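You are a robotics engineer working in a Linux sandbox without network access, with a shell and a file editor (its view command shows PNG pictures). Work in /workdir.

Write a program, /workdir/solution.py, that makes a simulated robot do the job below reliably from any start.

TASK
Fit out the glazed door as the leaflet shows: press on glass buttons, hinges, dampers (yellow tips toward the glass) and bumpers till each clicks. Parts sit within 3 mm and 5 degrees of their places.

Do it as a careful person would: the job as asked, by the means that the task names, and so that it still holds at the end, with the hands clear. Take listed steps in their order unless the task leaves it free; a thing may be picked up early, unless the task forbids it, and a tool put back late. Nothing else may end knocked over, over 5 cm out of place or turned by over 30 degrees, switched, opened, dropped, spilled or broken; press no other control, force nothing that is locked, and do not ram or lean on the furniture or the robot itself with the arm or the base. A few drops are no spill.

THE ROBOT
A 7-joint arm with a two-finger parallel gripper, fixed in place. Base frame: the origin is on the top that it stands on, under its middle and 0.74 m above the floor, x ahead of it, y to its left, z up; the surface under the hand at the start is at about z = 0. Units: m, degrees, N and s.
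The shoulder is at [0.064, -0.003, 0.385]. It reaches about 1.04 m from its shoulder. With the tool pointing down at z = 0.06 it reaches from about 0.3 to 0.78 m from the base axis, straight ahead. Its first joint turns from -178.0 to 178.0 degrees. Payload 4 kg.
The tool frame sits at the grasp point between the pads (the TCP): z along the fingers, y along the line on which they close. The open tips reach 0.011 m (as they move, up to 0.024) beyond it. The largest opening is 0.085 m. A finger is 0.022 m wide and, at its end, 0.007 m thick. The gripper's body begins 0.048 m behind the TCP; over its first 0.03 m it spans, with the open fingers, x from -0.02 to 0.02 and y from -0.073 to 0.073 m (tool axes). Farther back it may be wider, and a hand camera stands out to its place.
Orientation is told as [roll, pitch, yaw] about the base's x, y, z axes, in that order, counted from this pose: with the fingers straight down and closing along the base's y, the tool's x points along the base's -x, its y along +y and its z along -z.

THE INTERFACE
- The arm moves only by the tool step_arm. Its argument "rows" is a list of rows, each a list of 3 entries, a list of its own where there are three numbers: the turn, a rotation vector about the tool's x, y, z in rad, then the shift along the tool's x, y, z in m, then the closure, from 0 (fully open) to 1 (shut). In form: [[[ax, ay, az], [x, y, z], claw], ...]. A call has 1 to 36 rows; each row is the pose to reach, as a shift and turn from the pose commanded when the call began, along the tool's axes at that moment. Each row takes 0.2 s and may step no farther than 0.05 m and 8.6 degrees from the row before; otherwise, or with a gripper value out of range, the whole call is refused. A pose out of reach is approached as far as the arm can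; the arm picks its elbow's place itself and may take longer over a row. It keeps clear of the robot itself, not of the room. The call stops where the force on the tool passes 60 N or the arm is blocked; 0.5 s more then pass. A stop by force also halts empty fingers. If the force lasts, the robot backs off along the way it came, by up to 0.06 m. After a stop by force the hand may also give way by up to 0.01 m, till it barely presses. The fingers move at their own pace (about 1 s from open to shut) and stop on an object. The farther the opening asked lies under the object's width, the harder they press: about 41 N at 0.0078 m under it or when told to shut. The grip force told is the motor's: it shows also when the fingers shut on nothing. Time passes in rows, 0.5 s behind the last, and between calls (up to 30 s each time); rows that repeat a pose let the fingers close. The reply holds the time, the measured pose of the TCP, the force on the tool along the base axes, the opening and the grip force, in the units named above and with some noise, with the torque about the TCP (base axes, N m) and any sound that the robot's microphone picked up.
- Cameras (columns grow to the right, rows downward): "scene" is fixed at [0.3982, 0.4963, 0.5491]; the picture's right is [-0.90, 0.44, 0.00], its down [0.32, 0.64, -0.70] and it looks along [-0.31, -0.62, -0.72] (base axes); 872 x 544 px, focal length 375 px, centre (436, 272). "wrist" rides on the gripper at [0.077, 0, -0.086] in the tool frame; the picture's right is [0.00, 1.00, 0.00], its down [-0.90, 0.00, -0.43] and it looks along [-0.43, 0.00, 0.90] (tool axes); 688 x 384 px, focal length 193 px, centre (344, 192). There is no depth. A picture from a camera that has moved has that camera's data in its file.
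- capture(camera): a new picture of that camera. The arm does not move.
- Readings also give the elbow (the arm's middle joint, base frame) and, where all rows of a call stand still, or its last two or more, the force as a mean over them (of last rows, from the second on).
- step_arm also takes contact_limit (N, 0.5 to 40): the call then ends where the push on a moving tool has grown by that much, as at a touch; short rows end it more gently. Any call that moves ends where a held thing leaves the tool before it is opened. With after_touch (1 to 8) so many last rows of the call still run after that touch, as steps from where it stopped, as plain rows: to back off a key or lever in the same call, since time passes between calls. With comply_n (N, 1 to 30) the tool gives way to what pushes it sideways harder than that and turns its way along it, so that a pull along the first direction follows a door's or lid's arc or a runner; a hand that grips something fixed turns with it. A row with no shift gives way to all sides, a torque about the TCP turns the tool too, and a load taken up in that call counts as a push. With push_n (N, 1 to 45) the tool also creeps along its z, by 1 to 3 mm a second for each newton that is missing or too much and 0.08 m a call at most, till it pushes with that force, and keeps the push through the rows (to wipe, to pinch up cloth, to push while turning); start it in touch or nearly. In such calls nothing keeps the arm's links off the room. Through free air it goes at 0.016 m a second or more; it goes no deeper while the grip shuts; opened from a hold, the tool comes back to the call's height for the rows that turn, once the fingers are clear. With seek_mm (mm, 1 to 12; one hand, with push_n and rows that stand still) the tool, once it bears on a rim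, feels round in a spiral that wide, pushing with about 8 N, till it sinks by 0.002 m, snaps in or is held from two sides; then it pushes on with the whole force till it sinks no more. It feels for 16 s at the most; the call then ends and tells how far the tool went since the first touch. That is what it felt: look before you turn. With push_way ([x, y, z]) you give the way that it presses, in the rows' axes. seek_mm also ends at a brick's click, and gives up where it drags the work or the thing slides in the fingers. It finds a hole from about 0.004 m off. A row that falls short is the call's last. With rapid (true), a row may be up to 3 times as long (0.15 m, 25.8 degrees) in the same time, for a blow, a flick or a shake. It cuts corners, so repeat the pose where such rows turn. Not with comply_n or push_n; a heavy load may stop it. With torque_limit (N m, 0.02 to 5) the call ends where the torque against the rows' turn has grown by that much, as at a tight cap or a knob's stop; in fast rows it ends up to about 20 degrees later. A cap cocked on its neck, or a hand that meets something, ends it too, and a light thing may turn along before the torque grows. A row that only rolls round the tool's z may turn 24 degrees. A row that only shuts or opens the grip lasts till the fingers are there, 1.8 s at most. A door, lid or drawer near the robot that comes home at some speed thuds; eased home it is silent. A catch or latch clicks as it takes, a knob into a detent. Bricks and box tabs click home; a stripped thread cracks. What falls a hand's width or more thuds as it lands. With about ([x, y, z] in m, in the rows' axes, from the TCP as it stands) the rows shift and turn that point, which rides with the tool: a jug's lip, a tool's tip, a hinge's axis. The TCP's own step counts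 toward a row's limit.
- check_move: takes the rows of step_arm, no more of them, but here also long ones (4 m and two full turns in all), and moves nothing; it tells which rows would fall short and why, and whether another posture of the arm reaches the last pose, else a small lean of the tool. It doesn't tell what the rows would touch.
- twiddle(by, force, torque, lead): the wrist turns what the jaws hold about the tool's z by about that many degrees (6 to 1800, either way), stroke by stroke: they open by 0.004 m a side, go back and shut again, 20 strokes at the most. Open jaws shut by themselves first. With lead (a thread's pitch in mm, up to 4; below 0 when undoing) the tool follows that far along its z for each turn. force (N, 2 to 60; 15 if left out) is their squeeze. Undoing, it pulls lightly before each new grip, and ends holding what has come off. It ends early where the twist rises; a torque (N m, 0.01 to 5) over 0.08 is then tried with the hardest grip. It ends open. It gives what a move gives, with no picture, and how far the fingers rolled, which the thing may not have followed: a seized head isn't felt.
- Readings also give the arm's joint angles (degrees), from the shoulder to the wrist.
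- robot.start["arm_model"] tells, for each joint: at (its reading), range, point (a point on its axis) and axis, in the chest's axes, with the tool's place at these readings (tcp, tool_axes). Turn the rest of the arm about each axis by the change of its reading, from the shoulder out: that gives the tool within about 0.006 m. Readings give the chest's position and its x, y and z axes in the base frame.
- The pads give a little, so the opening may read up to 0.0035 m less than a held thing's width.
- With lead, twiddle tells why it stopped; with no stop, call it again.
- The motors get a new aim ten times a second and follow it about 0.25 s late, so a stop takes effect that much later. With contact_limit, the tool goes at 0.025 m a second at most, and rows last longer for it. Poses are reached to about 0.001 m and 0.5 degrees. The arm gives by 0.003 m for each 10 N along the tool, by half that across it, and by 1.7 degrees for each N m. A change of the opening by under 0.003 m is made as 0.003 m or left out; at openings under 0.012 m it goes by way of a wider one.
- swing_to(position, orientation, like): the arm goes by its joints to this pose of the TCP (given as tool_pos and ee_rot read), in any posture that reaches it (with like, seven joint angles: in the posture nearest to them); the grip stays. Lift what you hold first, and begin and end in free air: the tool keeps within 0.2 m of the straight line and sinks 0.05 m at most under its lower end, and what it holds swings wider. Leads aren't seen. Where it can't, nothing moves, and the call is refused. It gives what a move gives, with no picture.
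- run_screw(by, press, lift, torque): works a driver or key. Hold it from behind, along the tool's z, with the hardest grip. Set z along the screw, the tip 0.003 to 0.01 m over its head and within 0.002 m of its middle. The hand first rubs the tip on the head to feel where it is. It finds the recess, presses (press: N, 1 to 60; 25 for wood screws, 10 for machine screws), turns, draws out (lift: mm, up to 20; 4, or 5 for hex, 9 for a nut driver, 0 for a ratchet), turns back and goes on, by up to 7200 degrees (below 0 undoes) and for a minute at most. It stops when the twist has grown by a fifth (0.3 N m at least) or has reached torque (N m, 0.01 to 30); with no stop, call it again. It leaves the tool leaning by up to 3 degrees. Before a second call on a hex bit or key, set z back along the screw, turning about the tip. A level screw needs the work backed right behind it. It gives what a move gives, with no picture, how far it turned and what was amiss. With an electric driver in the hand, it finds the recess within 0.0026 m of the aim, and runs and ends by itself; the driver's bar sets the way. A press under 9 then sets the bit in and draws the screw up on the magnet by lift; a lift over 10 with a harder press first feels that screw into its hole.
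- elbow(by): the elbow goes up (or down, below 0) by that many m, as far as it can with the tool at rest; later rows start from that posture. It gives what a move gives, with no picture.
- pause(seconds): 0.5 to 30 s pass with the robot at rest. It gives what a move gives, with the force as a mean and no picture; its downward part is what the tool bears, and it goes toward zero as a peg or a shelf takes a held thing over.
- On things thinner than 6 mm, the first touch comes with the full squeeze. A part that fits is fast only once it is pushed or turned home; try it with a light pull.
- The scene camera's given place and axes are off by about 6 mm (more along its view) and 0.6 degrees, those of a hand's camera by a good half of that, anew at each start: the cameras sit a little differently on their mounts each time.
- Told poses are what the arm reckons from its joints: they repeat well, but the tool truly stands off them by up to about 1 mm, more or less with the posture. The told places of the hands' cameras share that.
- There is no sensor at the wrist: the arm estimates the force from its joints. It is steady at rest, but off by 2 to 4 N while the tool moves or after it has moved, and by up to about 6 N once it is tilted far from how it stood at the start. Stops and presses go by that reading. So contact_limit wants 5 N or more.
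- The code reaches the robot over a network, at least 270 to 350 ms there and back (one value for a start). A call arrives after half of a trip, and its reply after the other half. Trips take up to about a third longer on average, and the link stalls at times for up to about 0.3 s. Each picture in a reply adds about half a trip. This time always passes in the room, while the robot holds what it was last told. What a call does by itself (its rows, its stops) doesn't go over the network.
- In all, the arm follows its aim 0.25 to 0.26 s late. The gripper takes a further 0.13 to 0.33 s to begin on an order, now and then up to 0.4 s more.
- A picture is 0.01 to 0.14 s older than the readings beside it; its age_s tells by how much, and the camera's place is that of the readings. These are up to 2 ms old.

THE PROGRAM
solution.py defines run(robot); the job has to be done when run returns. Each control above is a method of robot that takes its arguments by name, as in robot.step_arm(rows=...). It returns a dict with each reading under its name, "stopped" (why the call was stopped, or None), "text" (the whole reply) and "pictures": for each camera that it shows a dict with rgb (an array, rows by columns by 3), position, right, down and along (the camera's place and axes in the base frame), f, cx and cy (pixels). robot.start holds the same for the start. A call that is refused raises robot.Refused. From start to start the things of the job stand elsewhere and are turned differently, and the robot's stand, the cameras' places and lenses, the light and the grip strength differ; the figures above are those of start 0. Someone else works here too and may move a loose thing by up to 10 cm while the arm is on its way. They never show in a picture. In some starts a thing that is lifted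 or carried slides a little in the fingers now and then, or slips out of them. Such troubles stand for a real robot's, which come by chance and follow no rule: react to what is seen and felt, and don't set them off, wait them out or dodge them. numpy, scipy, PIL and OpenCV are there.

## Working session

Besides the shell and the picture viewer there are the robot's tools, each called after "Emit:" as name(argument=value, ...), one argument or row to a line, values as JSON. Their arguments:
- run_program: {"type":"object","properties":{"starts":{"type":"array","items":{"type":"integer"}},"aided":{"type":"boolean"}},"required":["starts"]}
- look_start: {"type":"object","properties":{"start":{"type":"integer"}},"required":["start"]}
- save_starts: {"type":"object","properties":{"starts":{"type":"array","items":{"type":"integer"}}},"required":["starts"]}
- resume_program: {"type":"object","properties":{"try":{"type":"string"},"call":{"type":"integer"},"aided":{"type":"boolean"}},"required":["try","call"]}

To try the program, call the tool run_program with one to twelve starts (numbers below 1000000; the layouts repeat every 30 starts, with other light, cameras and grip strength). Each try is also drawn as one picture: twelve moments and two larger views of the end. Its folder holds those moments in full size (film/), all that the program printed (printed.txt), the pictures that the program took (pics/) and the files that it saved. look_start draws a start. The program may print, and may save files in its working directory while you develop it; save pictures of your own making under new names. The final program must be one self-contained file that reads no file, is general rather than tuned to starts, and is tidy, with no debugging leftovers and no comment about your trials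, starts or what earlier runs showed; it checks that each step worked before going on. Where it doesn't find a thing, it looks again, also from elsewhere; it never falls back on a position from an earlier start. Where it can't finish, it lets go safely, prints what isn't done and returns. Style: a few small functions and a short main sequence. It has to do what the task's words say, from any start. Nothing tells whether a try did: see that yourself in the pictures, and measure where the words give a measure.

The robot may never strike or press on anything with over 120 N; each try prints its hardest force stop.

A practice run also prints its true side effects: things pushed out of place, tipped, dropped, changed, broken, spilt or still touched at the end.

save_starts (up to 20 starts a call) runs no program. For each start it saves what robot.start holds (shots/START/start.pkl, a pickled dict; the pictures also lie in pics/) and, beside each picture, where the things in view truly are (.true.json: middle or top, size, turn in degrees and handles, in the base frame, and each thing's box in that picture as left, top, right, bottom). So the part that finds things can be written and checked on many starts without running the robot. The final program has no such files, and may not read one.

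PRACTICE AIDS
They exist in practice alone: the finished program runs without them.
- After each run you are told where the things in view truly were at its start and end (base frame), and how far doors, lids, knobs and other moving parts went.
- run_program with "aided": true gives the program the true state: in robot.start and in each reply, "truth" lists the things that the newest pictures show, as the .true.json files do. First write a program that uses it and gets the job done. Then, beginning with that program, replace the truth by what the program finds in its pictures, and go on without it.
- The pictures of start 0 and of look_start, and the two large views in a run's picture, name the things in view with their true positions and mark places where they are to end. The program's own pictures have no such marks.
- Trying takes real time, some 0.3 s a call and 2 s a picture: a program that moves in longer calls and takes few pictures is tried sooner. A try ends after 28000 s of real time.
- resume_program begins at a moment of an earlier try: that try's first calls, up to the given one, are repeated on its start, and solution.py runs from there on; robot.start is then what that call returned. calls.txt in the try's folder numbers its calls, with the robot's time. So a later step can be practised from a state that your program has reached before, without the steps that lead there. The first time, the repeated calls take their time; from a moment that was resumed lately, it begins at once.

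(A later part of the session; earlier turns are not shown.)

```bash
cd /workdir && cat src/e_look.py src/f_job.py | head -c 29000
```

```text
# ---------------------------------------------------------------- looking

CLOSE_SPOTS = [(0.06, 0.06, 0.055), (0.06, -0.06, 0.055), (-0.015, 0, 0.055)]
DOOR_LOOKS = [((0.13, -0.08, 0), (0, -1), 0), ((0.15, 0.07, 0), (1, 0), 0), ((0, 0.04, 0.08), (0, 1), 0),
              ((-0.15, 0.07, 0), (-1, 1), 15), ((-0.13, -0.08, 0), (0, 1), 30)]


def attitudes(leans, yaw_step):
    """Hand orientations that lean by the given angles in all directions, and each one's lean."""
    lean, toward, yaw = grid(leans, np.arange(0, 360, 45), np.arange(0, 360, yaw_step))
    keep = (lean > 0) | (toward == 0)
    lean, toward, yaw = lean[keep], toward[keep], yaw[keep]
    return turn("z", toward) @ turn("y", lean) @ turn("z", yaw - toward) @ DOWN, lean


class Bench:
    """What is known of the door and the things around it, and the ways to look at them."""

    def __init__(self, arm):
        self.arm, self.mount, self.door, self.lookout, self.skew = arm, np.zeros(6), None, None, None
        self.leaflet, self.boards, self.loose, self.done, self.bad_grasps = shift(0, 0.18, -DOOR_TOP), [], [], [], []
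        self.reaches = cycle((0.35, 0.33, 0.31))

    def on_table(self, x, y):
        """The pose on the table at these door coordinates."""
        return self.door @ shift(x, y, -DOOR_TOP)

    def floors(self):
        return door_boxes(self.door, self.leaflet) + self.boards

    def fitted(self):
        return [Part(kind, self.door @ seat, 1) for kind, seat in self.done]

    def known(self):
        return [part for part in self.loose if sure(part)] + self.fitted()

    def boxes(self, room=0):
        """All that is in the way, with so much room kept beside the jig and the boards."""
        parts = [each for part in self.known() for each in part.kind.shape.boxes(part.pose)]
        return grown(self.floors(), np.array([room, room, 0])) + grown(parts, 0.001)

    def picture(self):
        picture = self.arm.robot.capture(camera="wrist")["pictures"]["wrist"]
        return View(picture, self.mount, self.arm.pose, self.arm.width)

    def plan_look(self, target, spots, heading=None, leans=(0, 15, 30, 45, 60)):
        """A way for the hand to have the target at each of the spots of its own frame in turn, and in plain sight."""
        turned, lean = attitudes(leans, 20)
        back = np.arange(5) * 0.025
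        paths = shift(target) @ turned[:, None, None] @ shift(0, 0, -back)[:, None] @ shift(-np.array(spots))
        around = target + origin(turn("z", np.arange(0, 360, 45)) @ shift(0.02, 0, 0))
        cost = lean[:, None] / 20 + back * 40 + 15 * screened(origin(paths @ CAMERA)[..., None, :], around).mean((2, 3))
        if heading is not None:
            cost = cost + angle(turned[:, :3, 0], heading)[:, None] / 20
        return self.arm.choose(paths.reshape(-1, len(spots), 4, 4), cost.ravel(), OPEN, grown(self.boxes() + STAND, 0.015))

    def pictures(self, way):
        self.arm.travel(way, self.boxes())
        if self.arm.closure:
            self.arm.grip(OPEN)
        views = []
        for pose in way.poses:
            self.arm.move(pose, rest=2)
            views.append(self.picture())
        return views

    def look(self, *aim):
        return self.pictures(self.plan_look(*aim))

    def find_door(self):
        """Finds the door from above, then gauges it and the hand's camera by the door's small holes."""
        start = self.arm.robot.start["pictures"]
        far, near = [View(start["scene"]), View(start["wrist"], hand=self.arm.pose)], []
        for height in (0.15, 0.24, 0.2):
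            try:
                self.door = spot_door(far + near)
                near += self.look(origin(self.door), [(0.02, 0, height)], -self.door[:3, 1])
                self.door = spot_door(near)
                for place, heading, lean in DOOR_LOOKS:
                    near += self.look(origin(self.door @ shift(*place)), [(0.05, 0, height - 0.1)],
                                      self.door[:3, :2] @ heading, range(lean, 50, 15))
                door, mount = gauge_door(near, self.door, 0.014)
                for view in near:
                    view.pose = view.told @ nudge(mount)
                self.door, self.mount = gauge_door(near, door, 0.003)
                self.leaflet = spot_leaflet(near, self.door)
                self.lookout = self.plan_look(origin(self.door), [(0.02, 0, 0.15)], -self.door[:3, 1])
                self.skew = inverse(find_board(self.pictures(self.lookout), DOOR, self.door)) @ self.door
                return
            except Trouble as trouble:
                print(f"Looking again: {trouble}.")
        raise Trouble("the door was not found")

    def follow_door(self):
        """Keeps track of the door, which may shift under a push, by its outline from one and the same viewpoint."""
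        self.door = find_board(self.pictures(self.lookout), DOOR, self.door) @ self.skew

    def within(self, points, everywhere):
        """Which points are on the open bench: beside the jig, or anywhere that a part may fall."""
        x, y, _ = np.moveaxis(carry(inverse(self.door), points.reshape(-1, 3)), -1, 0)
        inside = (np.abs(x) < 0.68 + 0.06 * everywhere) & (y > -0.38 - 0.1 * everywhere) & (y < 0.26 + 0.04 * everywhere)
        plain = ((np.abs(x) > 0.212) | (y < -0.212)) & ~screened(points + UP, points)
        return inside & (plain | everywhere) & (distance(points[..., :2], (0.06, 0)) > 0.09)

    def scan(self, wanted, reach):
        """Pictures that between them show all of the bench that is wanted, from no farther than the reach."""
        cells, views = origin(self.on_table(*grid(np.arange(-0.72, 0.73, 0.04), np.arange(-0.46, 0.3, 0.04)))), []
        cells = cells[wanted(cells) & (distance(cells, 0) < 0.86)]
        while len(cells):
            crowd = (distance(cells[:, None], cells) < 0.13).sum(1)
            target = cells[np.argmax(crowd - 25 * distance(cells[:, :2], self.arm.pose[:2, 3]))]
            left = distance(cells, target) > 0.06
            try:
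                views += self.look(target, [(0.08, 0, reach - 0.19)])
                clear = cv2.erode(views[-1].free, np.ones((31, 31)), borderValue=0)
                left &= (sample(clear, views[-1].project(cells)) < 1) | (distance(cells, origin(views[-1].pose)) > reach)
            except Trouble:
                pass
            cells = cells[left]
        return views

    def survey(self, everywhere):
        """Finds the boards and the loose parts, each time from other viewpoints."""
        allowed = partial(self.within, everywhere=everywhere)
        views = self.scan(allowed, next(self.reaches))
        self.boards, self.loose = [], []
        for shape, x in ((PEG_BLOCK, 0.325), (HINGE_BOARD, -0.335)):
            self.boards += grown(shape.boxes(find_board(views, shape, self.on_table(x, -0.075))), np.array([0.001, 0.001, 0]))
        for kind in (BUTTON, DAMPER, HINGE, BUMPER):
            wanted = sum(each is kind for each, _ in SEATS) - sum(each is kind for each, _ in self.done)
            self.loose += find_parts(views, kind, wanted, self.floors(), self.known(), allowed) if wanted else []

    def search(self, kind, centre):
        """Likely parts of that kind in ever wider rings round the centre."""
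        def ring(points, inner, outer):
            span = distance(points[..., :2], centre[:2])
            return self.within(points, True) & (span >= inner) & (span < outer)

        views = []
        for inner, outer in ((0, 0.13), (0.13, 0.26)):
            views += self.scan(partial(ring, inner=inner, outer=outer), 0.32)
            yield from find_parts(views, kind, 1, self.floors(), self.known(), partial(ring, inner=0, outer=outer + 0.04))[:2]

    def guesses(self, kind):
        """Where to look for a part: where one was last seen, round about there, and at last anywhere."""
        for part in [part for part in self.loose if part.kind is kind][:4]:
            yield part
            if sure(part):
                yield from self.search(kind, middle(part))
        self.survey(True)
        yield from [part for part in self.loose if part.kind is kind][:4]

    def examine(self, guess):
        """The part at or near the guess, as seen from close by; the guess leaves the list of loose parts."""
        try:
            views = self.look(middle(guess), CLOSE_SPOTS)
        except Trouble:
            return guess._replace(score=0)
        self.loose = [part for part in self.loose if part is not guess]
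        found = find_parts(views, guess.kind, 1, self.floors(), self.known(),
                           lambda place: distance(place[:2], middle(guess)[:2]) < 0.06)
        guess = next(filter(sure, found), guess)
        return fit_part(views, guess.kind, mark(guess), self.floors(), guess.pose)

    def locate(self, kind):
        """A loose part of that kind: the first that is plainly one, else the likeliest."""
        seen = []
        for guess in self.guesses(kind):
            if sure(guess) or not overlaps(guess, seen + self.known()):
                part = self.examine(guess)
                seen += [] if overlaps(part, self.fitted()) else [part]
                if any(map(sure, seen)):
                    break
        best = max(seen, key=lambda part: part.score, default=None)
        if best is None or best.score < 0.7 * kind.trust:
            raise Trouble(f"no {kind.name} was found")
        self.loose = [part for part in self.loose if not overlaps(part, [best])]
        return settled(best)


# ---------------------------------------------------------------- planning a move

Target = namedtuple("Target", "goals floor depth slack lead hover")
Plan = namedtuple("Plan", "cost pinch grip pick target")
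NO_PLAN = Plan(np.inf, None, None, None, None)


def lean_of(hands):
    return angle(hands[..., :3, 2], -UP)


def lean_costs(hands):
    return np.where(lean_of(hands) < 88, (lean_of(hands) / 45) ** 2, np.inf)


def raised(poses, height):
    return shift(0, 0, height) @ poses


def backed(poses, length=0.045):
    return poses @ shift(0, 0, -length)


def twins(kind, pose):
    """The poses in which the part looks the same as in this one."""
    if not kind.round:
        return pose[None]
    level = np.degrees(np.arctan2(-pose[2, 0], pose[2, 1])) if abs(pose[2, 2]) < 0.999 else 0
    return pose @ turn("z", level + np.arange(0, 360, 15))


def slants(part, pinch):
    """Poses from which closing fingers bring the part into line, and what each costs."""
    if pinch.turns:
        return twins(part.kind, part.pose), 0
    steps = np.array([0, -1, 1, -2, 2])
    return part.pose @ pinch.frame @ turn("y", steps * min(10, 0.2 / pinch.width)) @ inverse(pinch.frame), 0.7 * steps ** 2


def hand_turns(pinch):
    """The hand's orientations in a part's frame that close across the pinch."""
    lean, flip = grid(np.arange(-180, 180, 5), [90] if pinch.turns else [90, 270])
    return rotation(pinch.frame) @ turn("x", lean) @ turn("z", flip) @ DOWN


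def fingertips(pinch):
    """The corners of the fingertips: of their faces when shut on the pinch, and of their backs when open."""
    profile = [(pinch.width / 2, 0), (pinch.opening / 2 + 0.0075, 0), (pinch.opening / 2 + 0.0135, -0.0065)]
    return np.array([(x, side * y, z) for x in (-0.011, 0.011) for side in (-1, 1) for y, z in profile])


def fouls(kind, pinch, grip):
    """Whether the open fingers would run into the part itself on their way to that grip."""
    centres, radii = hand_balls(pinch.opening)
    return not kind.round and clearance(carry(np.array([grip, backed(grip)]), centres), radii, kind.shape.blocks).min() < MM


def lifts(pinch, grips, target):
    """How high above each goal the part is when the fingers of each grip meet the floor."""
    lowest = (carry(grips, fingertips(pinch)) @ target.goals[:, 2, :3].T).min(-2) + target.goals[:, 2, 3]
    return np.maximum(target.floor + MM - lowest, 0)


def place_pads(pinch, turned, starts, target, boxes, firmness):
    """For a hand so turned in the part's frame: the best grip, its cost, and which of the starts it suits.
    A grip is the firmer, the deeper the pinch lies between the pads."""
    across, deep = grid(np.arange(-10.5, 11, 0.75) * MM, np.arange(-1, 13, 0.5) * MM)
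    grips = shift(origin(pinch.frame)) @ turned @ shift(across, 0, deep)
    x, _, z = np.moveaxis(carry(inverse(grips), pinch.patch), -1, 0) / MM
    firm, lift = (ramp(np.abs(x), 11.5, 9) * ramp(z, 0.5, -7.5)).mean(1), lifts(pinch, grips, target).min(1)
    free = clearance(carry(starts, carry(grips, fingertips(pinch))[:, None]), 0.0011, boxes) > 0
    costs = 5 * (1 - firm) ** 2 + 20 * np.abs(across) + 25 * np.abs(deep - 0.006) + 1e4 * lift ** 2
    costs[(firm < firmness) | (lift > target.slack) | ~free.any(1)] = np.inf
    if target.lead.any():
        centres, radii = hand_balls(pinch.opening)
        costs[clearance(carry(raised(target.goals[0], target.hover) @ grips, centres), radii, [PLATE]) < 0] = np.inf
    k = np.argmin(costs - 0.3 * free.mean(1))
    return grips[k], costs[k], free[k]


def way_down(bench, pinch, grip, target):
    """The best way to lower a part so gripped to one of the goals: from afar to above the lead, down to the hover,
    level to above the goal, down, and away again. Where the fingers would meet the floor first, the part may be
    let go higher by up to the slack."""
    hands, lift, lead = target.goals @ grip, lifts(pinch, grip, target), shift(target.lead)
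    low, near = raised(hands, lift), raised(hands, np.maximum(target.hover, lift))
    high = lead @ raised(hands, np.maximum(target.depth, lift) + 0.005)
    return bench.arm.choose(np.stack([backed(high), high, lead @ near, near, low, backed(low)], 1),
                            np.where(lift <= target.slack, lean_costs(hands), np.inf), pinch.opening, bench.boxes())


def overhang(bench, kind, pose):
    """The level shift that takes an upright part from under the robot's base plate, and how far it can rise there."""
    corners, leads = carry(pose, kind.shape.corners), np.arange(0, 0.05, 0.005)[:, None] * bench.door[:3, 1]
    place, half = PLATE
    lead = leads[np.argmax(clearance((corners + leads[:, None]) * (1, 1, 0) + place[2, 3] * UP, 0.003, [PLATE]) > 0)]
    headroom = place[2, 3] - half[2] - pose[2, 3] - kind.shape.corners[:, 2].max() - 0.0025
    return lead, max(headroom, 0) if lead.any() else np.inf


def way_up(bench, part, pinch, grasps, costs, room):
    """The best way to one of the grasps: from afar, down, lifted, and away again, level where headroom is short."""
    lead, headroom = overhang(bench, part.kind, part.pose)
    lifted = raised(grasps, min(headroom, 0.014))
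    away = shift(lead) @ lifted if headroom < 0.02 else backed(lifted)
    return bench.arm.choose(np.stack([backed(grasps), grasps, lifted, away], 1), costs, pinch.opening, bench.boxes(room))


def plan_move(bench, part, pinch, target, room, firmness):
    """The best grip for taking the part to the target, with the way to pick it."""
    turned, (starts, extra) = hand_turns(pinch), slants(part, pinch)
    pick_costs, place_costs = lean_costs(starts @ turned[:, None]) + extra, lean_costs(target.goals @ turned[:, None])
    for bad in bench.bad_grasps:
        likeness = np.abs((starts @ turned[:, None] * bad)[..., :3, :3].sum(-2)).min(-1)
        pick_costs[likeness > np.cos(np.radians(12))] = np.inf
    bounds, best = pick_costs.min(1) + place_costs.min(1), NO_PLAN
    near = [each for each in bench.boxes(room) if clearance(middle(part)[None], 0.06, [each]) < 0]
    for k in np.argsort(bounds):
        if bounds[k] + 1 >= best.cost:
            break
        upright = np.isfinite(pick_costs[k])
        grip, cost, free = place_pads(pinch, turned[k], starts[upright], target, near, firmness)
        if cost + bounds[k] + 0.5 < best.cost and not fouls(part.kind, pinch, grip):
            cost += way_down(bench, pinch, grip, target).cost
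            if cost + pick_costs[k].min() < best.cost:
                way = way_up(bench, part, pinch, starts[upright][free] @ grip, pick_costs[k][upright][free], room)
                best = min(best, Plan(cost + way.cost, pinch, grip, way, target), key=lambda plan: plan.cost)
    return best


def openness(spots, walls):
    """How well each spot suits a part: clear of the walls, and where the arm reaches with ease."""
    return np.minimum(clearance(spots[:, None], 0, walls + STAND), 0.11) - 0.3 * np.abs(distance(spots, 0) - 0.53)


def table_target(bench, part, turned):
    """A target on open spots of the table, for the part so turned."""
    shape, spots = part.kind.shape, origin(bench.on_table(*grid(np.arange(-0.56, 0.57, 0.04), np.arange(-0.3, 0.1, 0.04))))
    merit = openness(spots + 0.01 * UP, bench.boxes()[1:]) - 0.05 * distance(spots, middle(part))
    spots = spots[np.argsort(-merit)[[0, 3, 8]]]
    places = (shift(spots)[:, None] @ turn("z", bearing(spots)[:, None] + np.arange(0, 360, 30))).reshape(-1, 4, 4)
    goals = places @ turned @ shift(-shape.middle)
    goals[:, 2, 3] += spots[0, 2] - carry(goals, shape.corners)[..., 2].min(1)
    return Target(goals, spots[0, 2], 0.012, 0.007, np.zeros(3), 0.017)


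def seat_target(bench, kind, seat):
    """A target at the seat. Where the robot's base plate overhangs it, the part comes down ahead of the plate
    and hovers low enough to pass under it."""
    lead, headroom = overhang(bench, kind, seat)
    return Target(twins(kind, seat), bench.door[2, 3], kind.depth, kind.slack, lead, min(headroom, kind.depth + 0.005))


def level_axis(part):
    """The level direction about which the part has tipped over."""
    pose = twins(part.kind, part.pose)[0]
    return unit(pose[:3, np.argmin(np.abs(pose[2, :2]))] * (1, 1, 0))


def rough_pinches(part):
    """Level pinches across the part as it lies, from all sides, the narrowest first."""
    centre, pinches = origin(part.pose @ part.kind.pinches[0].frame), []
    headings = bearing(level_axis(part)) + np.arange(0, 180, 30 if part.kind.round else 90)
    for frame in inverse(part.pose) @ shift(centre) @ turn("z", headings):
        x, y, _ = carry(inverse(frame), part.kind.shape.points).T
        low, high = np.percentile(x[np.abs(y) < 0.015], (0, 100))
        width, frame = high - low, frame @ shift((low + high) / 2, 0, 0)
        pinches.append(pinch_across(frame, width, 0.006, 0.006, play=0.007, give=width - 0.007))
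    return sorted((pinch for pinch in pinches if pinch.width < 0.055), key=lambda pinch: pinch.width)


def seat_plans(bench, part, seat, firmness):
    return (plan_move(bench, part, pinch, seat, room, firmness) for pinch in part.kind.pinches for room in (0.004, 0.0015))


def handy_target(bench, part, seat):
    """A target on the table, with the part so turned that it is easily taken from there to the seat."""
    table = table_target(bench, part, part.kind.rests[0])
    costs = [min(plan_move(bench, part._replace(pose=goal), pinch, seat, 0.004, 0.25).cost for pinch in part.kind.pinches)
             for goal in table.goals[:12]]
    return table._replace(goals=table.goals[np.argsort(costs)[:3]])


def plans(bench, part, seat):
    """Plans for the part, the safest first: straight to the seat; to the open table, so near to upright that it can
    be taken anew there; or by any pinch at all to the open table, turned toward upright if that can be done."""
    pinch = part.kind.pinches[0]
    for firmness in (0.45, 0.25):
        yield from seat_plans(bench, part, seat, 0.25 if seat.lead.any() else firmness)
        if not part.kind.round and part.pose[2, 2] > 0.9:
            yield plan_move(bench, part, pinch, handy_target(bench, part, seat), 0.0015, firmness)
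        for tilt in (0, 20, -20, 40, -40, -60, 60):
            yield plan_move(bench, part, pinch, table_target(bench, part, turn("x", tilt)), 0.0015, firmness)
    for degrees in np.unique(np.minimum((0, 35, 60, 90, 110), angle(part.pose[:3, 2], UP)))[::-1]:
        both = spin(np.radians([[degrees], [-degrees]]) * level_axis(part)) @ rotation(part.pose)
        target = table_target(bench, part, both[np.argmax(both[:, 2, 2])])
        yield from (plan_move(bench, part, pinch, target, 0.001, 0.4) for pinch in rough_pinches(part))


def slides(bench, part):
    """Shifts that take the part toward open space without running into anything, the best first."""
    heading, length = grid(np.arange(0, 360, 7.5), (0.015, 0.03, 0.06, 0.12, 0.2, 0.3))
    steps, walls = origin(rotation(bench.door) @ turn("z", heading) @ shift(length, 0, 0)), []
    points, free = carry(part.pose, part.kind.shape.points[::4]), length > 0
    for pose, half in bench.boxes() + STAND:
        low = points[points[:, 2] < pose[2, 3] + half[2] - 0.004]
        if len(low):
            walls.append((pose, half + 0.02 * UP))
            gaps = clearance(low + np.linspace(0, steps, 13)[..., None, :], 0, walls[-1:])
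            free &= gaps.min(0) > np.minimum(gaps[0], 0.002) - 0.0015
    order = np.argsort(5 * length - 100 * openness(middle(part) + steps, walls))
    return (unit(steps) * np.minimum(length, 0.08)[:, None])[order[free[order]]]


def plan_drag(bench, part):
    """A way for the shut fingers to draw the part along: from afar, above it, on its top, and to the end."""
    line = origin(part.pose @ part.kind.pinches[0].frame) + np.arange(0.02, 0, -MM)[:, None] * UP
    top = line[np.argmax(clearance(line[:, None], 0, part.kind.shape.boxes(part.pose)) < 0)]
    turned, lean = attitudes((0, 15, 30), 15)
    ends = np.stack(grid((-0.008, 0, 0.008), (-0.005, 0, 0.005), 0), -1)
    hands = combine(shift(top) @ turned, shift(-ends))
    rise = hands[:, 2, 3] - top[2] - np.abs(hands[:, 2, :2]) @ (0.008, 0.005)
    effort = lean.repeat(len(ends)) / 15 + np.tile(100 * distance(ends, 0), len(turned))
    hands, effort = hands[rise > -1e-5], effort[rise > -1e-5]
    above, on = raised(hands, 0.008), raised(hands, -0.003)
    for step in slides(bench, part)[:25]:
        paths = np.stack([backed(above), above, on, shift(step / 2) @ on, shift(step) @ on], 1)
        way = bench.arm.choose(paths, effort, 0, bench.boxes(MM))
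        if way.poses is not None:
            return way
    raise Trouble(f"the {part.kind.name} cannot be gripped where it lies")


# ---------------------------------------------------------------- handling

def still_there(view, part):
    offsets = np.stack(grid(*[np.arange(-2, 3) * MM] * 2, [0]), -1)
    hidden = screened(origin(view.pose), carry(part.pose, part.kind.shape.points)).mean()
    return hidden > 0.4 or evidence([view], part.kind.shape, part.pose, offsets, 1.2).max() > 0.55 * part.score


def pick(bench, part, plan):
    """Takes the part, if it is still there, and lifts it."""
    arm, kind, pinch, (near, grasp, lifted, away) = bench.arm, part.kind, plan.pinch, plan.pick.poses
    arm.grip(pinch.opening)
    arm.travel(plan.pick, bench.boxes() + kind.shape.boxes(part.pose))
    arm.move(near, rest=2)
    if not still_there(bench.picture(), part):
        raise Trouble(f"the {kind.name} is no longer where it was")
    if arm.move(grasp, contact_limit=9):
        arm.settle(grasp)
        arm.grip(0)
    if arm.closure < 1 or not pinch.least < arm.width < pinch.width + 0.0045:
        let_go(arm, pinch.opening)
        raise Trouble(f"the fingers did not get hold of the {kind.name}")
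    arm.load = carry(inverse(plan.grip), kind.shape.corners[::3])
    arm.move(lifted, pace=0.007)
    arm.move(away, pace=0.015)


def let_go(arm, opening=None, **options):
    """Opens the fingers a little, or to that opening, and draws the hand back."""
    arm.load = NOTHING
    arm.grip(opening or arm.width + PLAY, **options)
    arm.move(raised(backed(arm.pose), 0.003), pace=0.015)


def lower(arm, high, low):
    """Goes to the high pose, then gently to the low one or till something is touched; tells whether it got there."""
    arm.move(high)
    arm.settle(high)
    return arm.move(low, pace=0.002, contact_limit=6)


def push_home(arm, clicks, forces):
    """Pushes down ever harder till there is a click beyond those counted."""
    for force in forces:
        if arm.clicks == clicks:
            arm.stay(5, **arm.downward(force))


def regauged(bench, kind, plan):
    """The plan with the grip that a picture shows now, for a part may slide and tip in the fingers."""
    hand, views, shape = bench.arm.pose, [bench.picture()], kind.shape
    pose = hand @ inverse(plan.grip)
    pivot = shift(origin(pose @ plan.pinch.frame)) @ rotation(hand)
    guesses = pivot @ turn("y", np.arange(-12, 13, 6)) @ inverse(pivot) @ pose
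    starts = starting_poses(views, shape, guesses, np.arange(-6, 17)[:, None] * MM * hand[:3, 2], 1.5, 3)
    poses = [refine(views, shape, start, HELD, hand, (3, 2, 2, 1.5, 1.5)) for start in starts]
    best = max(poses, key=partial(match, views, shape))
    return plan._replace(grip=inverse(best) @ hand) if match(views, shape, best) > match(views, shape, pose) + 0.15 else plan


def slide_in(arm, high, entry, near):
    """Brings the held part down ahead of the base plate, then level under it; tells whether it got there."""
    if not lower(arm, high, entry):
        arm.stay(5, **arm.downward(14))
        arm.move(entry)
    arm.move(near, pace=0.003, contact_limit=15)
    return distance(origin(arm.pose), origin(near)) < 0.006


def insert(arm, kind, seat, way, plan):
    """Lowers the held part into its seat, feeling for it where it bears on the rim, and pushes it.
    The fingers open while they still push, lest they draw the part out again."""
    def on_rim():
        return (arm.pose @ inverse(plan.grip))[2, 3] - seat[2, 3] > kind.depth - 0.0025 and arm.clicks == clicks

    clicks, (far, high, entry, near, low, _) = arm.clicks, way.poses
    firm = not kind.round and plan.pinch is kind.pinches[0]
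    glides = kind.glides if not plan.target.lead.any() or slide_in(arm, high, entry, near) else ()
    for count, glide in enumerate(glides):
        above, below = shift(seat[:3, 1] * glide) @ np.array([near, low])
        lower(arm, above, below)
        for force, options in ((14, {}), (22, {"seek_mm": 5 if count else 2.5})):
            if on_rim():
                arm.stay(5, **arm.downward(force), **options)
        if not on_rim():
            push_home(arm, clicks, (22, 32) if firm else (22,))
        if arm.clicks > clicks or not (on_rim() or firm and kind is DAMPER):
            return let_go(arm, plan.pinch.opening, **arm.downward(8))
        arm.move(raised(arm.pose, max(above[2, 3] - arm.pose[2, 3], 0.002)))
    for pose in (entry, high, far):
        arm.move(pose, pace=0.01)
    raise Trouble(f"the {kind.name} did not go in")


def inspect(bench, kind, seat):
    """The part that is at or near the seat."""
    views, shape = bench.look(origin(seat @ shift(kind.shape.middle)), CLOSE_SPOTS), kind.shape.seated()
    offsets = np.stack(grid(*[np.arange(-4, 5) * 2 * MM] * 2, np.arange(0, 5) * 2 * MM), -1)
    pose = refine(views, shape, starting_poses(views, shape, [seat], offsets, 2, 1)[0], (0.01, 0.01, 0.01, 0.1, 0.1, 0.1))
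    return Part(kind, pose, match(views, shape, pose))


def plan_press(bench, part):
    """A way for the fingertips to come just above the part, flat or with an edge, as near its middle as they can."""
    opening, points = part.kind.press
    spots, turned = part.pose @ shift(np.array(points) * MM), hand_turns(part.kind.pinches[0])
    if not opening:
        turned = combine(combine(turn("z", np.arange(0, 360, 15)), turned), turn("z", (0, 90)))
    hands = combine(spots, turned[lean_of(turned) < 65])
    edges = np.clip(hands[:, 2, :3] / 0.15, -1, 1) * (0.011, 0 if opening else 0.007, 0)
    above = raised(hands @ shift(edges), 0.005)
    costs = 2 * lean_costs(hands) + 300 * distance(origin(hands), origin(spots[0]))
    return bench.arm.choose(np.stack([backed(above), above], 1), costs, opening, bench.boxes())


def press(bench, kind, seat):
    """Presses the part at that seat with the fingertips till it clicks; tells whether the part was there."""
    arm, part = bench.arm, inspect(bench, kind, seat)
    if part.score < 0.6 * kind.trust or distance(origin(part.pose)[:2], origin(seat)[:2]) > 0.005:
        return False
    way, clicks = plan_press(bench, part), arm.clicks
    arm.travel(way, bench.boxes() + kind.shape.boxes(part.pose))
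    arm.grip(kind.press[0])
    lower(arm, way.poses[1], raised(way.poses[1], -0.005))
    push_home(arm, clicks, (22, 32, 40))
    arm.move(raised(arm.pose, 0.008))
    arm.move(way.poses[0])
    return True


def secure(bench):
    """Presses the fitted parts again, the latest first, till any that was heard to pop out has clicked anew."""
    arm = bench.arm
    for kind, seat in bench.done[::-1]:
        if arm.clicks - arm.pops < len(bench.done):
            press(bench, kind, bench.door @ seat)
    arm.pops = arm.clicks - len(bench.done)


def drag(bench, part):
    """Draws a part that cannot be gripped toward open space; returns where it should then be."""
    arm
```

```bash
cd /workdir && cat src/e_look.py src/f_job.py | tail -c +29001; cat t.py t2.py
```

```text
, way = bench.arm, plan_drag(bench, part)
    _, above, on, _, end = way.poses
    arm.grip(0)
    arm.travel(way, bench.boxes() + part.kind.shape.boxes(part.pose))
    lower(arm, above, raised(on, -0.002))
    arm.move(end @ inverse(on) @ arm.pose, pace=0.004, contact_limit=12)
    arm.move(backed(raised(arm.pose, 0.01)), pace=0.015)
    return end @ inverse(on) @ part.pose


def put_back(bench, plan):
    """Lays the held part down where it was taken from or, failing that, right below; returns its pose."""
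    arm = bench.arm
    try:
        arm.travel(plan.pick._replace(poses=plan.pick.poses[::-1]), bench.boxes())
        lower(arm, plan.pick.poses[2], plan.pick.poses[1])
    except Dropped:
        raise
    except Trouble:
        arm.move(raised(arm.pose, -arm.pose[2, 3]), pace=0.005, contact_limit=6)
    pose = arm.pose @ inverse(plan.grip)
    let_go(arm)
    return pose


# ---------------------------------------------------------------- the job

def deliver(bench, kind, plan, seat):
    """Carries the held part to the plan's target. Returns None when it has clicked at the seat, else its new pose."""
    arm, way = bench.arm, way_down(bench, plan.pinch, plan.grip, plan.target)
    arm.travel(way, bench.boxes())
    if plan.target.floor < bench.door[2, 3]:
        high, low = way.poses[[1, 4]]
        lower(arm, high, low)
        let_go(arm)
        return low @ inverse(plan.grip)
    seen = regauged(bench, kind, plan) if kind is HINGE else plan
    better = way if seen is plan else way_down(bench, plan.pinch, seen.grip, plan.target)
    if better.poses is not None:
        plan, way = seen, better
    clicks, pops = arm.clicks, arm.pops
    insert(arm, kind, bench.door @ seat, way, plan)
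    if arm.clicks > clicks and arm.pops == pops:
        return None
    bench.follow_door()
    return None if press(bench, kind, bench.door @ seat) and arm.clicks > clicks else bench.door @ seat


def attempt(bench, part, seat):
    """Takes the part to its seat, or to a better place for that; tells whether it has clicked at the seat."""
    arm, kind, pose = bench.arm, part.kind, part.pose
    target = seat_target(bench, kind, bench.door @ seat)
    plan = next((plan for plan in plans(bench, part, target) if plan is not NO_PLAN), None)
    try:
        try:
            if plan is None:
                bench.bad_grasps.clear()
                pose = drag(bench, part)
                return False
            bench.bad_grasps.append(plan.pick.poses[1])
            pick(bench, part, plan)
            pose = deliver(bench, kind, plan, seat)
            bench.bad_grasps.clear()
        finally:
            if len(arm.load):
                pose = put_back(bench, plan)
    except Dropped:
        arm.grip(0.02)
        bench.bad_grasps.clear()
        pose = shift(*arm.pose[:2, 3], floor_height(origin(arm.pose), bench.floors()) + 0.01) @ shift(-kind.shape.middle)
        raise
    finally:
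        if pose is not None:
            bench.loose.insert(0, Part(kind, pose, 1))
    return pose is None


def install(bench, kind, seat):
    """Fits one part of that kind at the seat, starting over after each mishap."""
    for _ in range(20):
        try:
            bench.follow_door()
            secure(bench)
            if attempt(bench, bench.locate(kind), seat):
                bench.done.append((kind, seat))
                return
        except Trouble as trouble:
            print(f"Trying again with a {kind.name}: {trouble}.")
    raise Trouble(f"a {kind.name} could not be fitted")


def run(robot):
    bench = Bench(Arm(robot))
    try:
        bench.find_door()
        bench.survey(False)
        for kind, seat in SEATS:
            install(bench, kind, seat)
        secure(bench)
        bench.follow_door()
    except Trouble as trouble:
        print(f"Stopped: {trouble}. Not fitted: {', '.join(kind.name for kind, _ in SEATS[len(bench.done):])}.")
from dev import *
import dev
O=pickle.load(open('/tmp/damp.pkl','rb'))[int(sys.argv[1])::2]
rt=dev.rate; L=[]
def r(views,kind,pose,boxes):
    s=rt(views,kind,pose,boxes); L.append((s,pose)); return s
dev.rate=r
for o in O:
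    V=[View(dict(p,rgb=cv2.imdecode(im,1)),o['mount'],h,w) for im,p,h,w in o['pics']]; L.clear()
    fit_part(V,DAMPER,o['place'],o['boxes'],o['hint'])
    o['c']=[(s,p,match(V,DAMPER.shape,p),tip_shown(V,p),k>=len(L)-6) for k,(s,p) in enumerate(L)]
pickle.dump(O,open(f'/tmp/damp{sys.argv[1]}.pkl','wb'))
from dev import *
O=sum((pickle.load(open(f'/tmp/damp{k}.pkl','rb')) for k in (0,1)),[])
TIP=carry(turn("x", -90), lathe((4.7, 19), (4.7, 29.6))) + (0, 0, 8)
def covered(views,pose,lo=.9,hi=1.3,pad=0.3):
    out=[]
    for view in views:
        hull=view.project(carry(pose,TIP*MM)); size=np.ptp(hull,axis=0).max()
        pixels=hull.mean(0)+np.stack(grid(*[np.linspace(-size,size,25)]*2),-1)
        tones=sample(view.tone,pixels); yellow=ramp(tones[:,1]-tones[:,2],lo,hi)
        sides=ConvexHull(hull).equations; inside=(pixels@sides[:,:2].T+sides[:,2]).max(1)<pad
        out.append(((yellow*inside).sum(),yellow.sum()))
    out=np.array(out); return (out[:,0].sum()+1)/(out[:,1].sum()+1)
rows=[]
for o in O:
    V=[View(dict(p,rgb=cv2.imdecode(im,1)),o['mount'],h,w) for im,p,h,w in o['pics']]
    tt=o['truth']['tilt']; C=sorted(o['c'],key=lambda c:-c[0])[:14]
    C=[(c[0]-.04*c[4],covered(V,c[1]),c[3],abs(tilt_of(c[1])-tt)<14) for c in C]
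    g=[c for c in C if c[3]]; w=[c for c in C if not c[3]]
    def margin(f): return max(map(f,g),default=0)-max(map(f,w),default=0)
    rows.append((margin(lambda c:c[0]),margin(lambda c:c[0]*c[1]),o['run'],o['t'],tt,np.round(max(g,default=(0,0,0))[:3],2),np.round(max(w,default=(0,0,0))[:3],2)))
for r in sorted(rows,key=lambda r:min(r[:2]))[:30]: print(round(r[0],2),round(r[1],2),*r[2:])
print(np.percentile([r[5][1] for r in rows],[0,5,25,50]),np.percentile([r[0] for r in rows],[0,5,25,50]),np.percentile([r[1] for r in rows],[0,5,25,50]))
ims=[]
for o in O:
    if o['truth']['tilt']!=90: continue
    V=[View(dict(p,rgb=cv2.imdecode(im,1)),o['mount'],h,w) for im,p,h,w in o['pics']]
    C=sorted(o['c'],key=lambda c:-c[0])[:14]
    print(o['run'],o['t'],[(round(float(c[0]-.04*c[4]),2),round(float(covered(V,c[1])),2),round(float(covered(V,c[1],pad=-.3)),2),round(tilt_of(c[1]))) for c in C])
    g=[c for c in C if abs(tilt_of(c[1])-90)<14][0]
    if o['t'] in (659,1160.3): ims+=[draw(v,DAMPER.shape,g[1],40,5) for v in V]
save('a.png',tile(ims,3))
```

```bash
cd /workdir && ls -la /tmp/damp*.pkl && OMP_NUM_THREADS=1 python t2.py 2>&1 | cut -c1-420 | tail -45
```

```text
-rw-r--r-- 1 agent agent 130107491 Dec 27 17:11 /tmp/damp.pkl
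-rw-r--r-- 1 agent agent  65285912 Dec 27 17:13 /tmp/damp0.pkl
-rw-r--r-- 1 agent agent  65528071 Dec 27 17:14 /tmp/damp1.pkl
-0.01 -0.0 057_start83 659 90 [0.48 0.96 0.83] [0.49 0.86 0.84]
-0.01 0.05 057_start83 495 90 [0.47 0.96 0.7 ] [0.48 0.84 0.71]
-0.0 0.03 057_start83 571 90 [0.5  0.97 0.83] [0.5  0.84 0.85]
0.01 0.03 057_start83 738 90 [0.49 0.97 0.83] [0.48 0.81 0.79]
0.02 0.03 043_start17 1160.3 90 [0.5  0.95 0.87] [0.48 0.86 0.83]
0.05 0.05 046_start17 1223.2 180 [0.59 0.99 0.9 ] [0.54 0.99 0.92]
0.09 0.08 043_start28 1053.9 17 [0.59 0.99 0.77] [0.5  1.   0.79]
0.09 0.09 049_start23 990.9 19 [0.6  0.98 0.76] [0.51 0.97 0.86]
0.09 0.28 046_start17 1432.6 90 [0.51 0.94 0.7 ] [0.41 0.48 0.42]
0.1 0.1 049_start25 1033.5 0 [0.35 1.   0.  ] [0.25 1.   0.  ]
0.11 0.13 049_start27 923.8 23 [0.65 0.99 1.  ] [0.54 0.95 1.  ]
0.11 0.13 043_start28 1272.7 21 [0.64 1.   0.93] [0.53 0.97 0.9 ]
0.11 0.2 043_start8 1041.7 90 [0.47 1.   0.73] [0.36 0.75 0.66]
0.13 0.13 049_start26 1011.5 23 [0.56 0.99 0.9 ] [0.44 0.98 0.84]
0.13 0.14 045_start14 852.5 0 [0.39 0.98 0.64] [0.26 0.95 0.58]
0.13 0.14 046_start20 1133.0 0 [0.68 1.   0.9 ] [0.55 0.98 0.96]
0.15 0.13 037_start10 2799.7 0 [0.66 0.96 0.98] [0.51 0.98 0.95]
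0.14 0.13 043_start17 1664.2 4 [0.53 0.96 0.99] [0.4  0.96 1.  ]
0.14 0.14 037_start10 2864.3 0 [0.58 0.95 0.96] [0.43 0.95 0.9 ]
0.14 0.16 047_start17 899.8 0 [0.62 1.   0.81] [0.47 0.97 0.7 ]
0.15 0.19 046_start19 1169.8 21 [0.53 1.   0.68] [0.38 0.89 0.75]
0.15 0.15 037_start10 2686.1 0 [0.68 0.96 1.  ] [0.53 0.96 1.  ]
0.15 0.15 043_start28 1114.5 0 [0.67 1.   0.89] [0.52 0.99 0.78]
0.15 0.17 033_start8 664.6 0 [0.66 1.   0.83] [0.51 0.94 0.78]
0.15 0.16 046_start18 790.7 17 [0.66 1.   1.  ] [0.51 0.99 0.9 ]
0.15 0.15 033_start3 602.6 0 [0.7  0.96 0.93] [0.55 0.95 0.89]
0.15 0.16 043_start8 884.2 0 [0.65 1.   0.84] [0.5  0.98 0.8 ]
0.15 0.17 043_start17 1102.7 0 [0.62 1.   0.79] [0.46 0.96 0.7 ]
0.16 0.15 045_start10 1005.5 0 [0.65 0.97 0.97] [0.5  0.97 0.88]
0.15 0.19 037_start10 2973.8 0 [0.67 0.98 0.9 ] [0.52 0.91 0.82]
[0.92 0.95 0.97 0.99] [-0.013  0.088  0.16   0.183] [-0.     0.086  0.17   0.199]
043_start8 1041.7 [(0.47, 1.0, 0.98, 90), (0.43, 1.0, 0.97, 89), (0.43, 1.0, 0.98, 89), (0.43, 1.0, 0.98, 89), (0.47, 1.0, 0.97, 90), (0.34, 0.48, 0.42, 5), (0.32, 0.37, 0.33, 4), (0.36, 0.75, 0.65, 18), (0.35, 0.38, 0.34, 0), (0.34, 0.62, 0.51, 18), (0.33, 0.51, 0.45, 180), (0.32, 0.6, 0.51, 180), (0.32, 0.29, 0.27, 0), (0.27, 0.27, 0.25, 4)]
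046_start17 1432.6 [(0.47, 0.95, 0.91, 91), (0.47, 0.95, 0.91, 91), (0.47, 0.95, 0.91, 91), (0.51, 0.94, 0.9, 90), (0.51, 0.94, 0.9, 90), (0.41, 0.48, 0.44, 0), (0.41, 0.47, 0.42, 0), (0.36, 0.47, 0.43, 3), (0.36, 0.47, 0.43, 2), (0.36, 0.47, 0.42, 2), (0.34, 0.57, 0.52, 18), (0.33, 0.54, 0.48, 180), (0.33, 0.54, 0.48, 180), (0.32, 0.46, 0.44, 18)]
057_start83 495 [(0.44, 0.84, 0.78, 4), (0.48, 0.84, 0.82, 0), (0.43, 0.96, 0.92, 90), (0.43, 0.96, 0.92, 90), (0.43, 0.96, 0.91, 90), (0.47, 0.96, 0.91, 90), (0.47, 0.94, 0.88, 90), (0.44, 0.71, 0.65, 0), (0.39, 0.7, 0.63, 6), (0.39, 0.69, 0.62, 6), (0.33, 0.95, 0.9, 18), (0.33, 0.65, 0.55, 180), (0.31, 0.56, 0.46, 180), (0.27, 0.62, 0.57, 18)]
057_start83 659 [(0.48, 0.95, 0.9, 8), (0.48, 0.95, 0.9, 8), (0.48, 0.96, 0.91, 8), (0.48, 0.96, 0.9, 8), (0.49, 0.86, 0.79, 0), (0.49, 0.86, 0.79, 0), (0.45, 0.96, 0.87, 90), (0.44, 0.96, 0.87, 90), (0.48, 0.96, 0.87, 90), (0.39, 0.97, 0.93, 18), (0.39, 0.97, 0.94, 18), (0.35, 0.74, 0.65, 180), (0.34, 0.47, 0.39, 180), (0.31, 0.98, 0.94, 90)]
043_start17 1160.3 [(0.47, 0.95, 0.9, 172), (0.47, 0.95, 0.9, 172), (0.5, 0.95, 0.9, 90), (0.5, 0.96, 0.91, 90), (0.44, 0.96, 0.91, 97), (0.44, 0.96, 0.92, 97), (0.44, 0.96, 0.92, 97), (0.48, 0.86, 0.75, 180), (0.48, 0.85, 0.76, 180), (0.35, 0.37, 0.3, 1), (0.39, 0.37, 0.31, 0), (0.39, 0.36, 0.31, 0), (0.35, 0.81, 0.74, 18), (0.31, 0.35, 0.3, 18)]
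057_start83 571 [(0.47, 0.96, 0.88, 8), (0.46, 0.96, 0.88, 9), (0.46, 0.96, 0.88, 9), (0.46, 0.91, 0.83, 4), (0.5, 0.84, 0.77, 0), (0.46, 0.97, 0.9, 90), (0.46, 0.97, 0.9, 90), (0.5, 0.97, 0.9, 90), (0.48, 0.73, 0.66, 0), (0.41, 0.96, 0.9, 18), (0.4, 0.97, 0.91, 18), (0.32, 0.4, 0.31, 180), (0.29, 0.36, 0.28, 180), (0.29, 0.97, 0.93, 90)]
057_start83 738 [(0.47, 0.94, 0.88, 7), (0.47, 0.94, 0.87, 7), (0.46, 0.95, 0.89, 7), (0.45, 0.96, 0.9, 8), (0.45, 0.97, 0.9, 91), (0.45, 0.97, 0.9, 91), (0.49, 0.97, 0.9, 90), (0.48, 0.81, 0.75, 0), (0.48, 0.85, 0.8, 0), (0.4, 0.95, 0.9, 18), (0.34, 0.67, 0.63, 18), (0.34, 0.66, 0.57, 180), (0.33, 0.44, 0.37, 180), (0.29, 0.95, 0.92, 90)]
```

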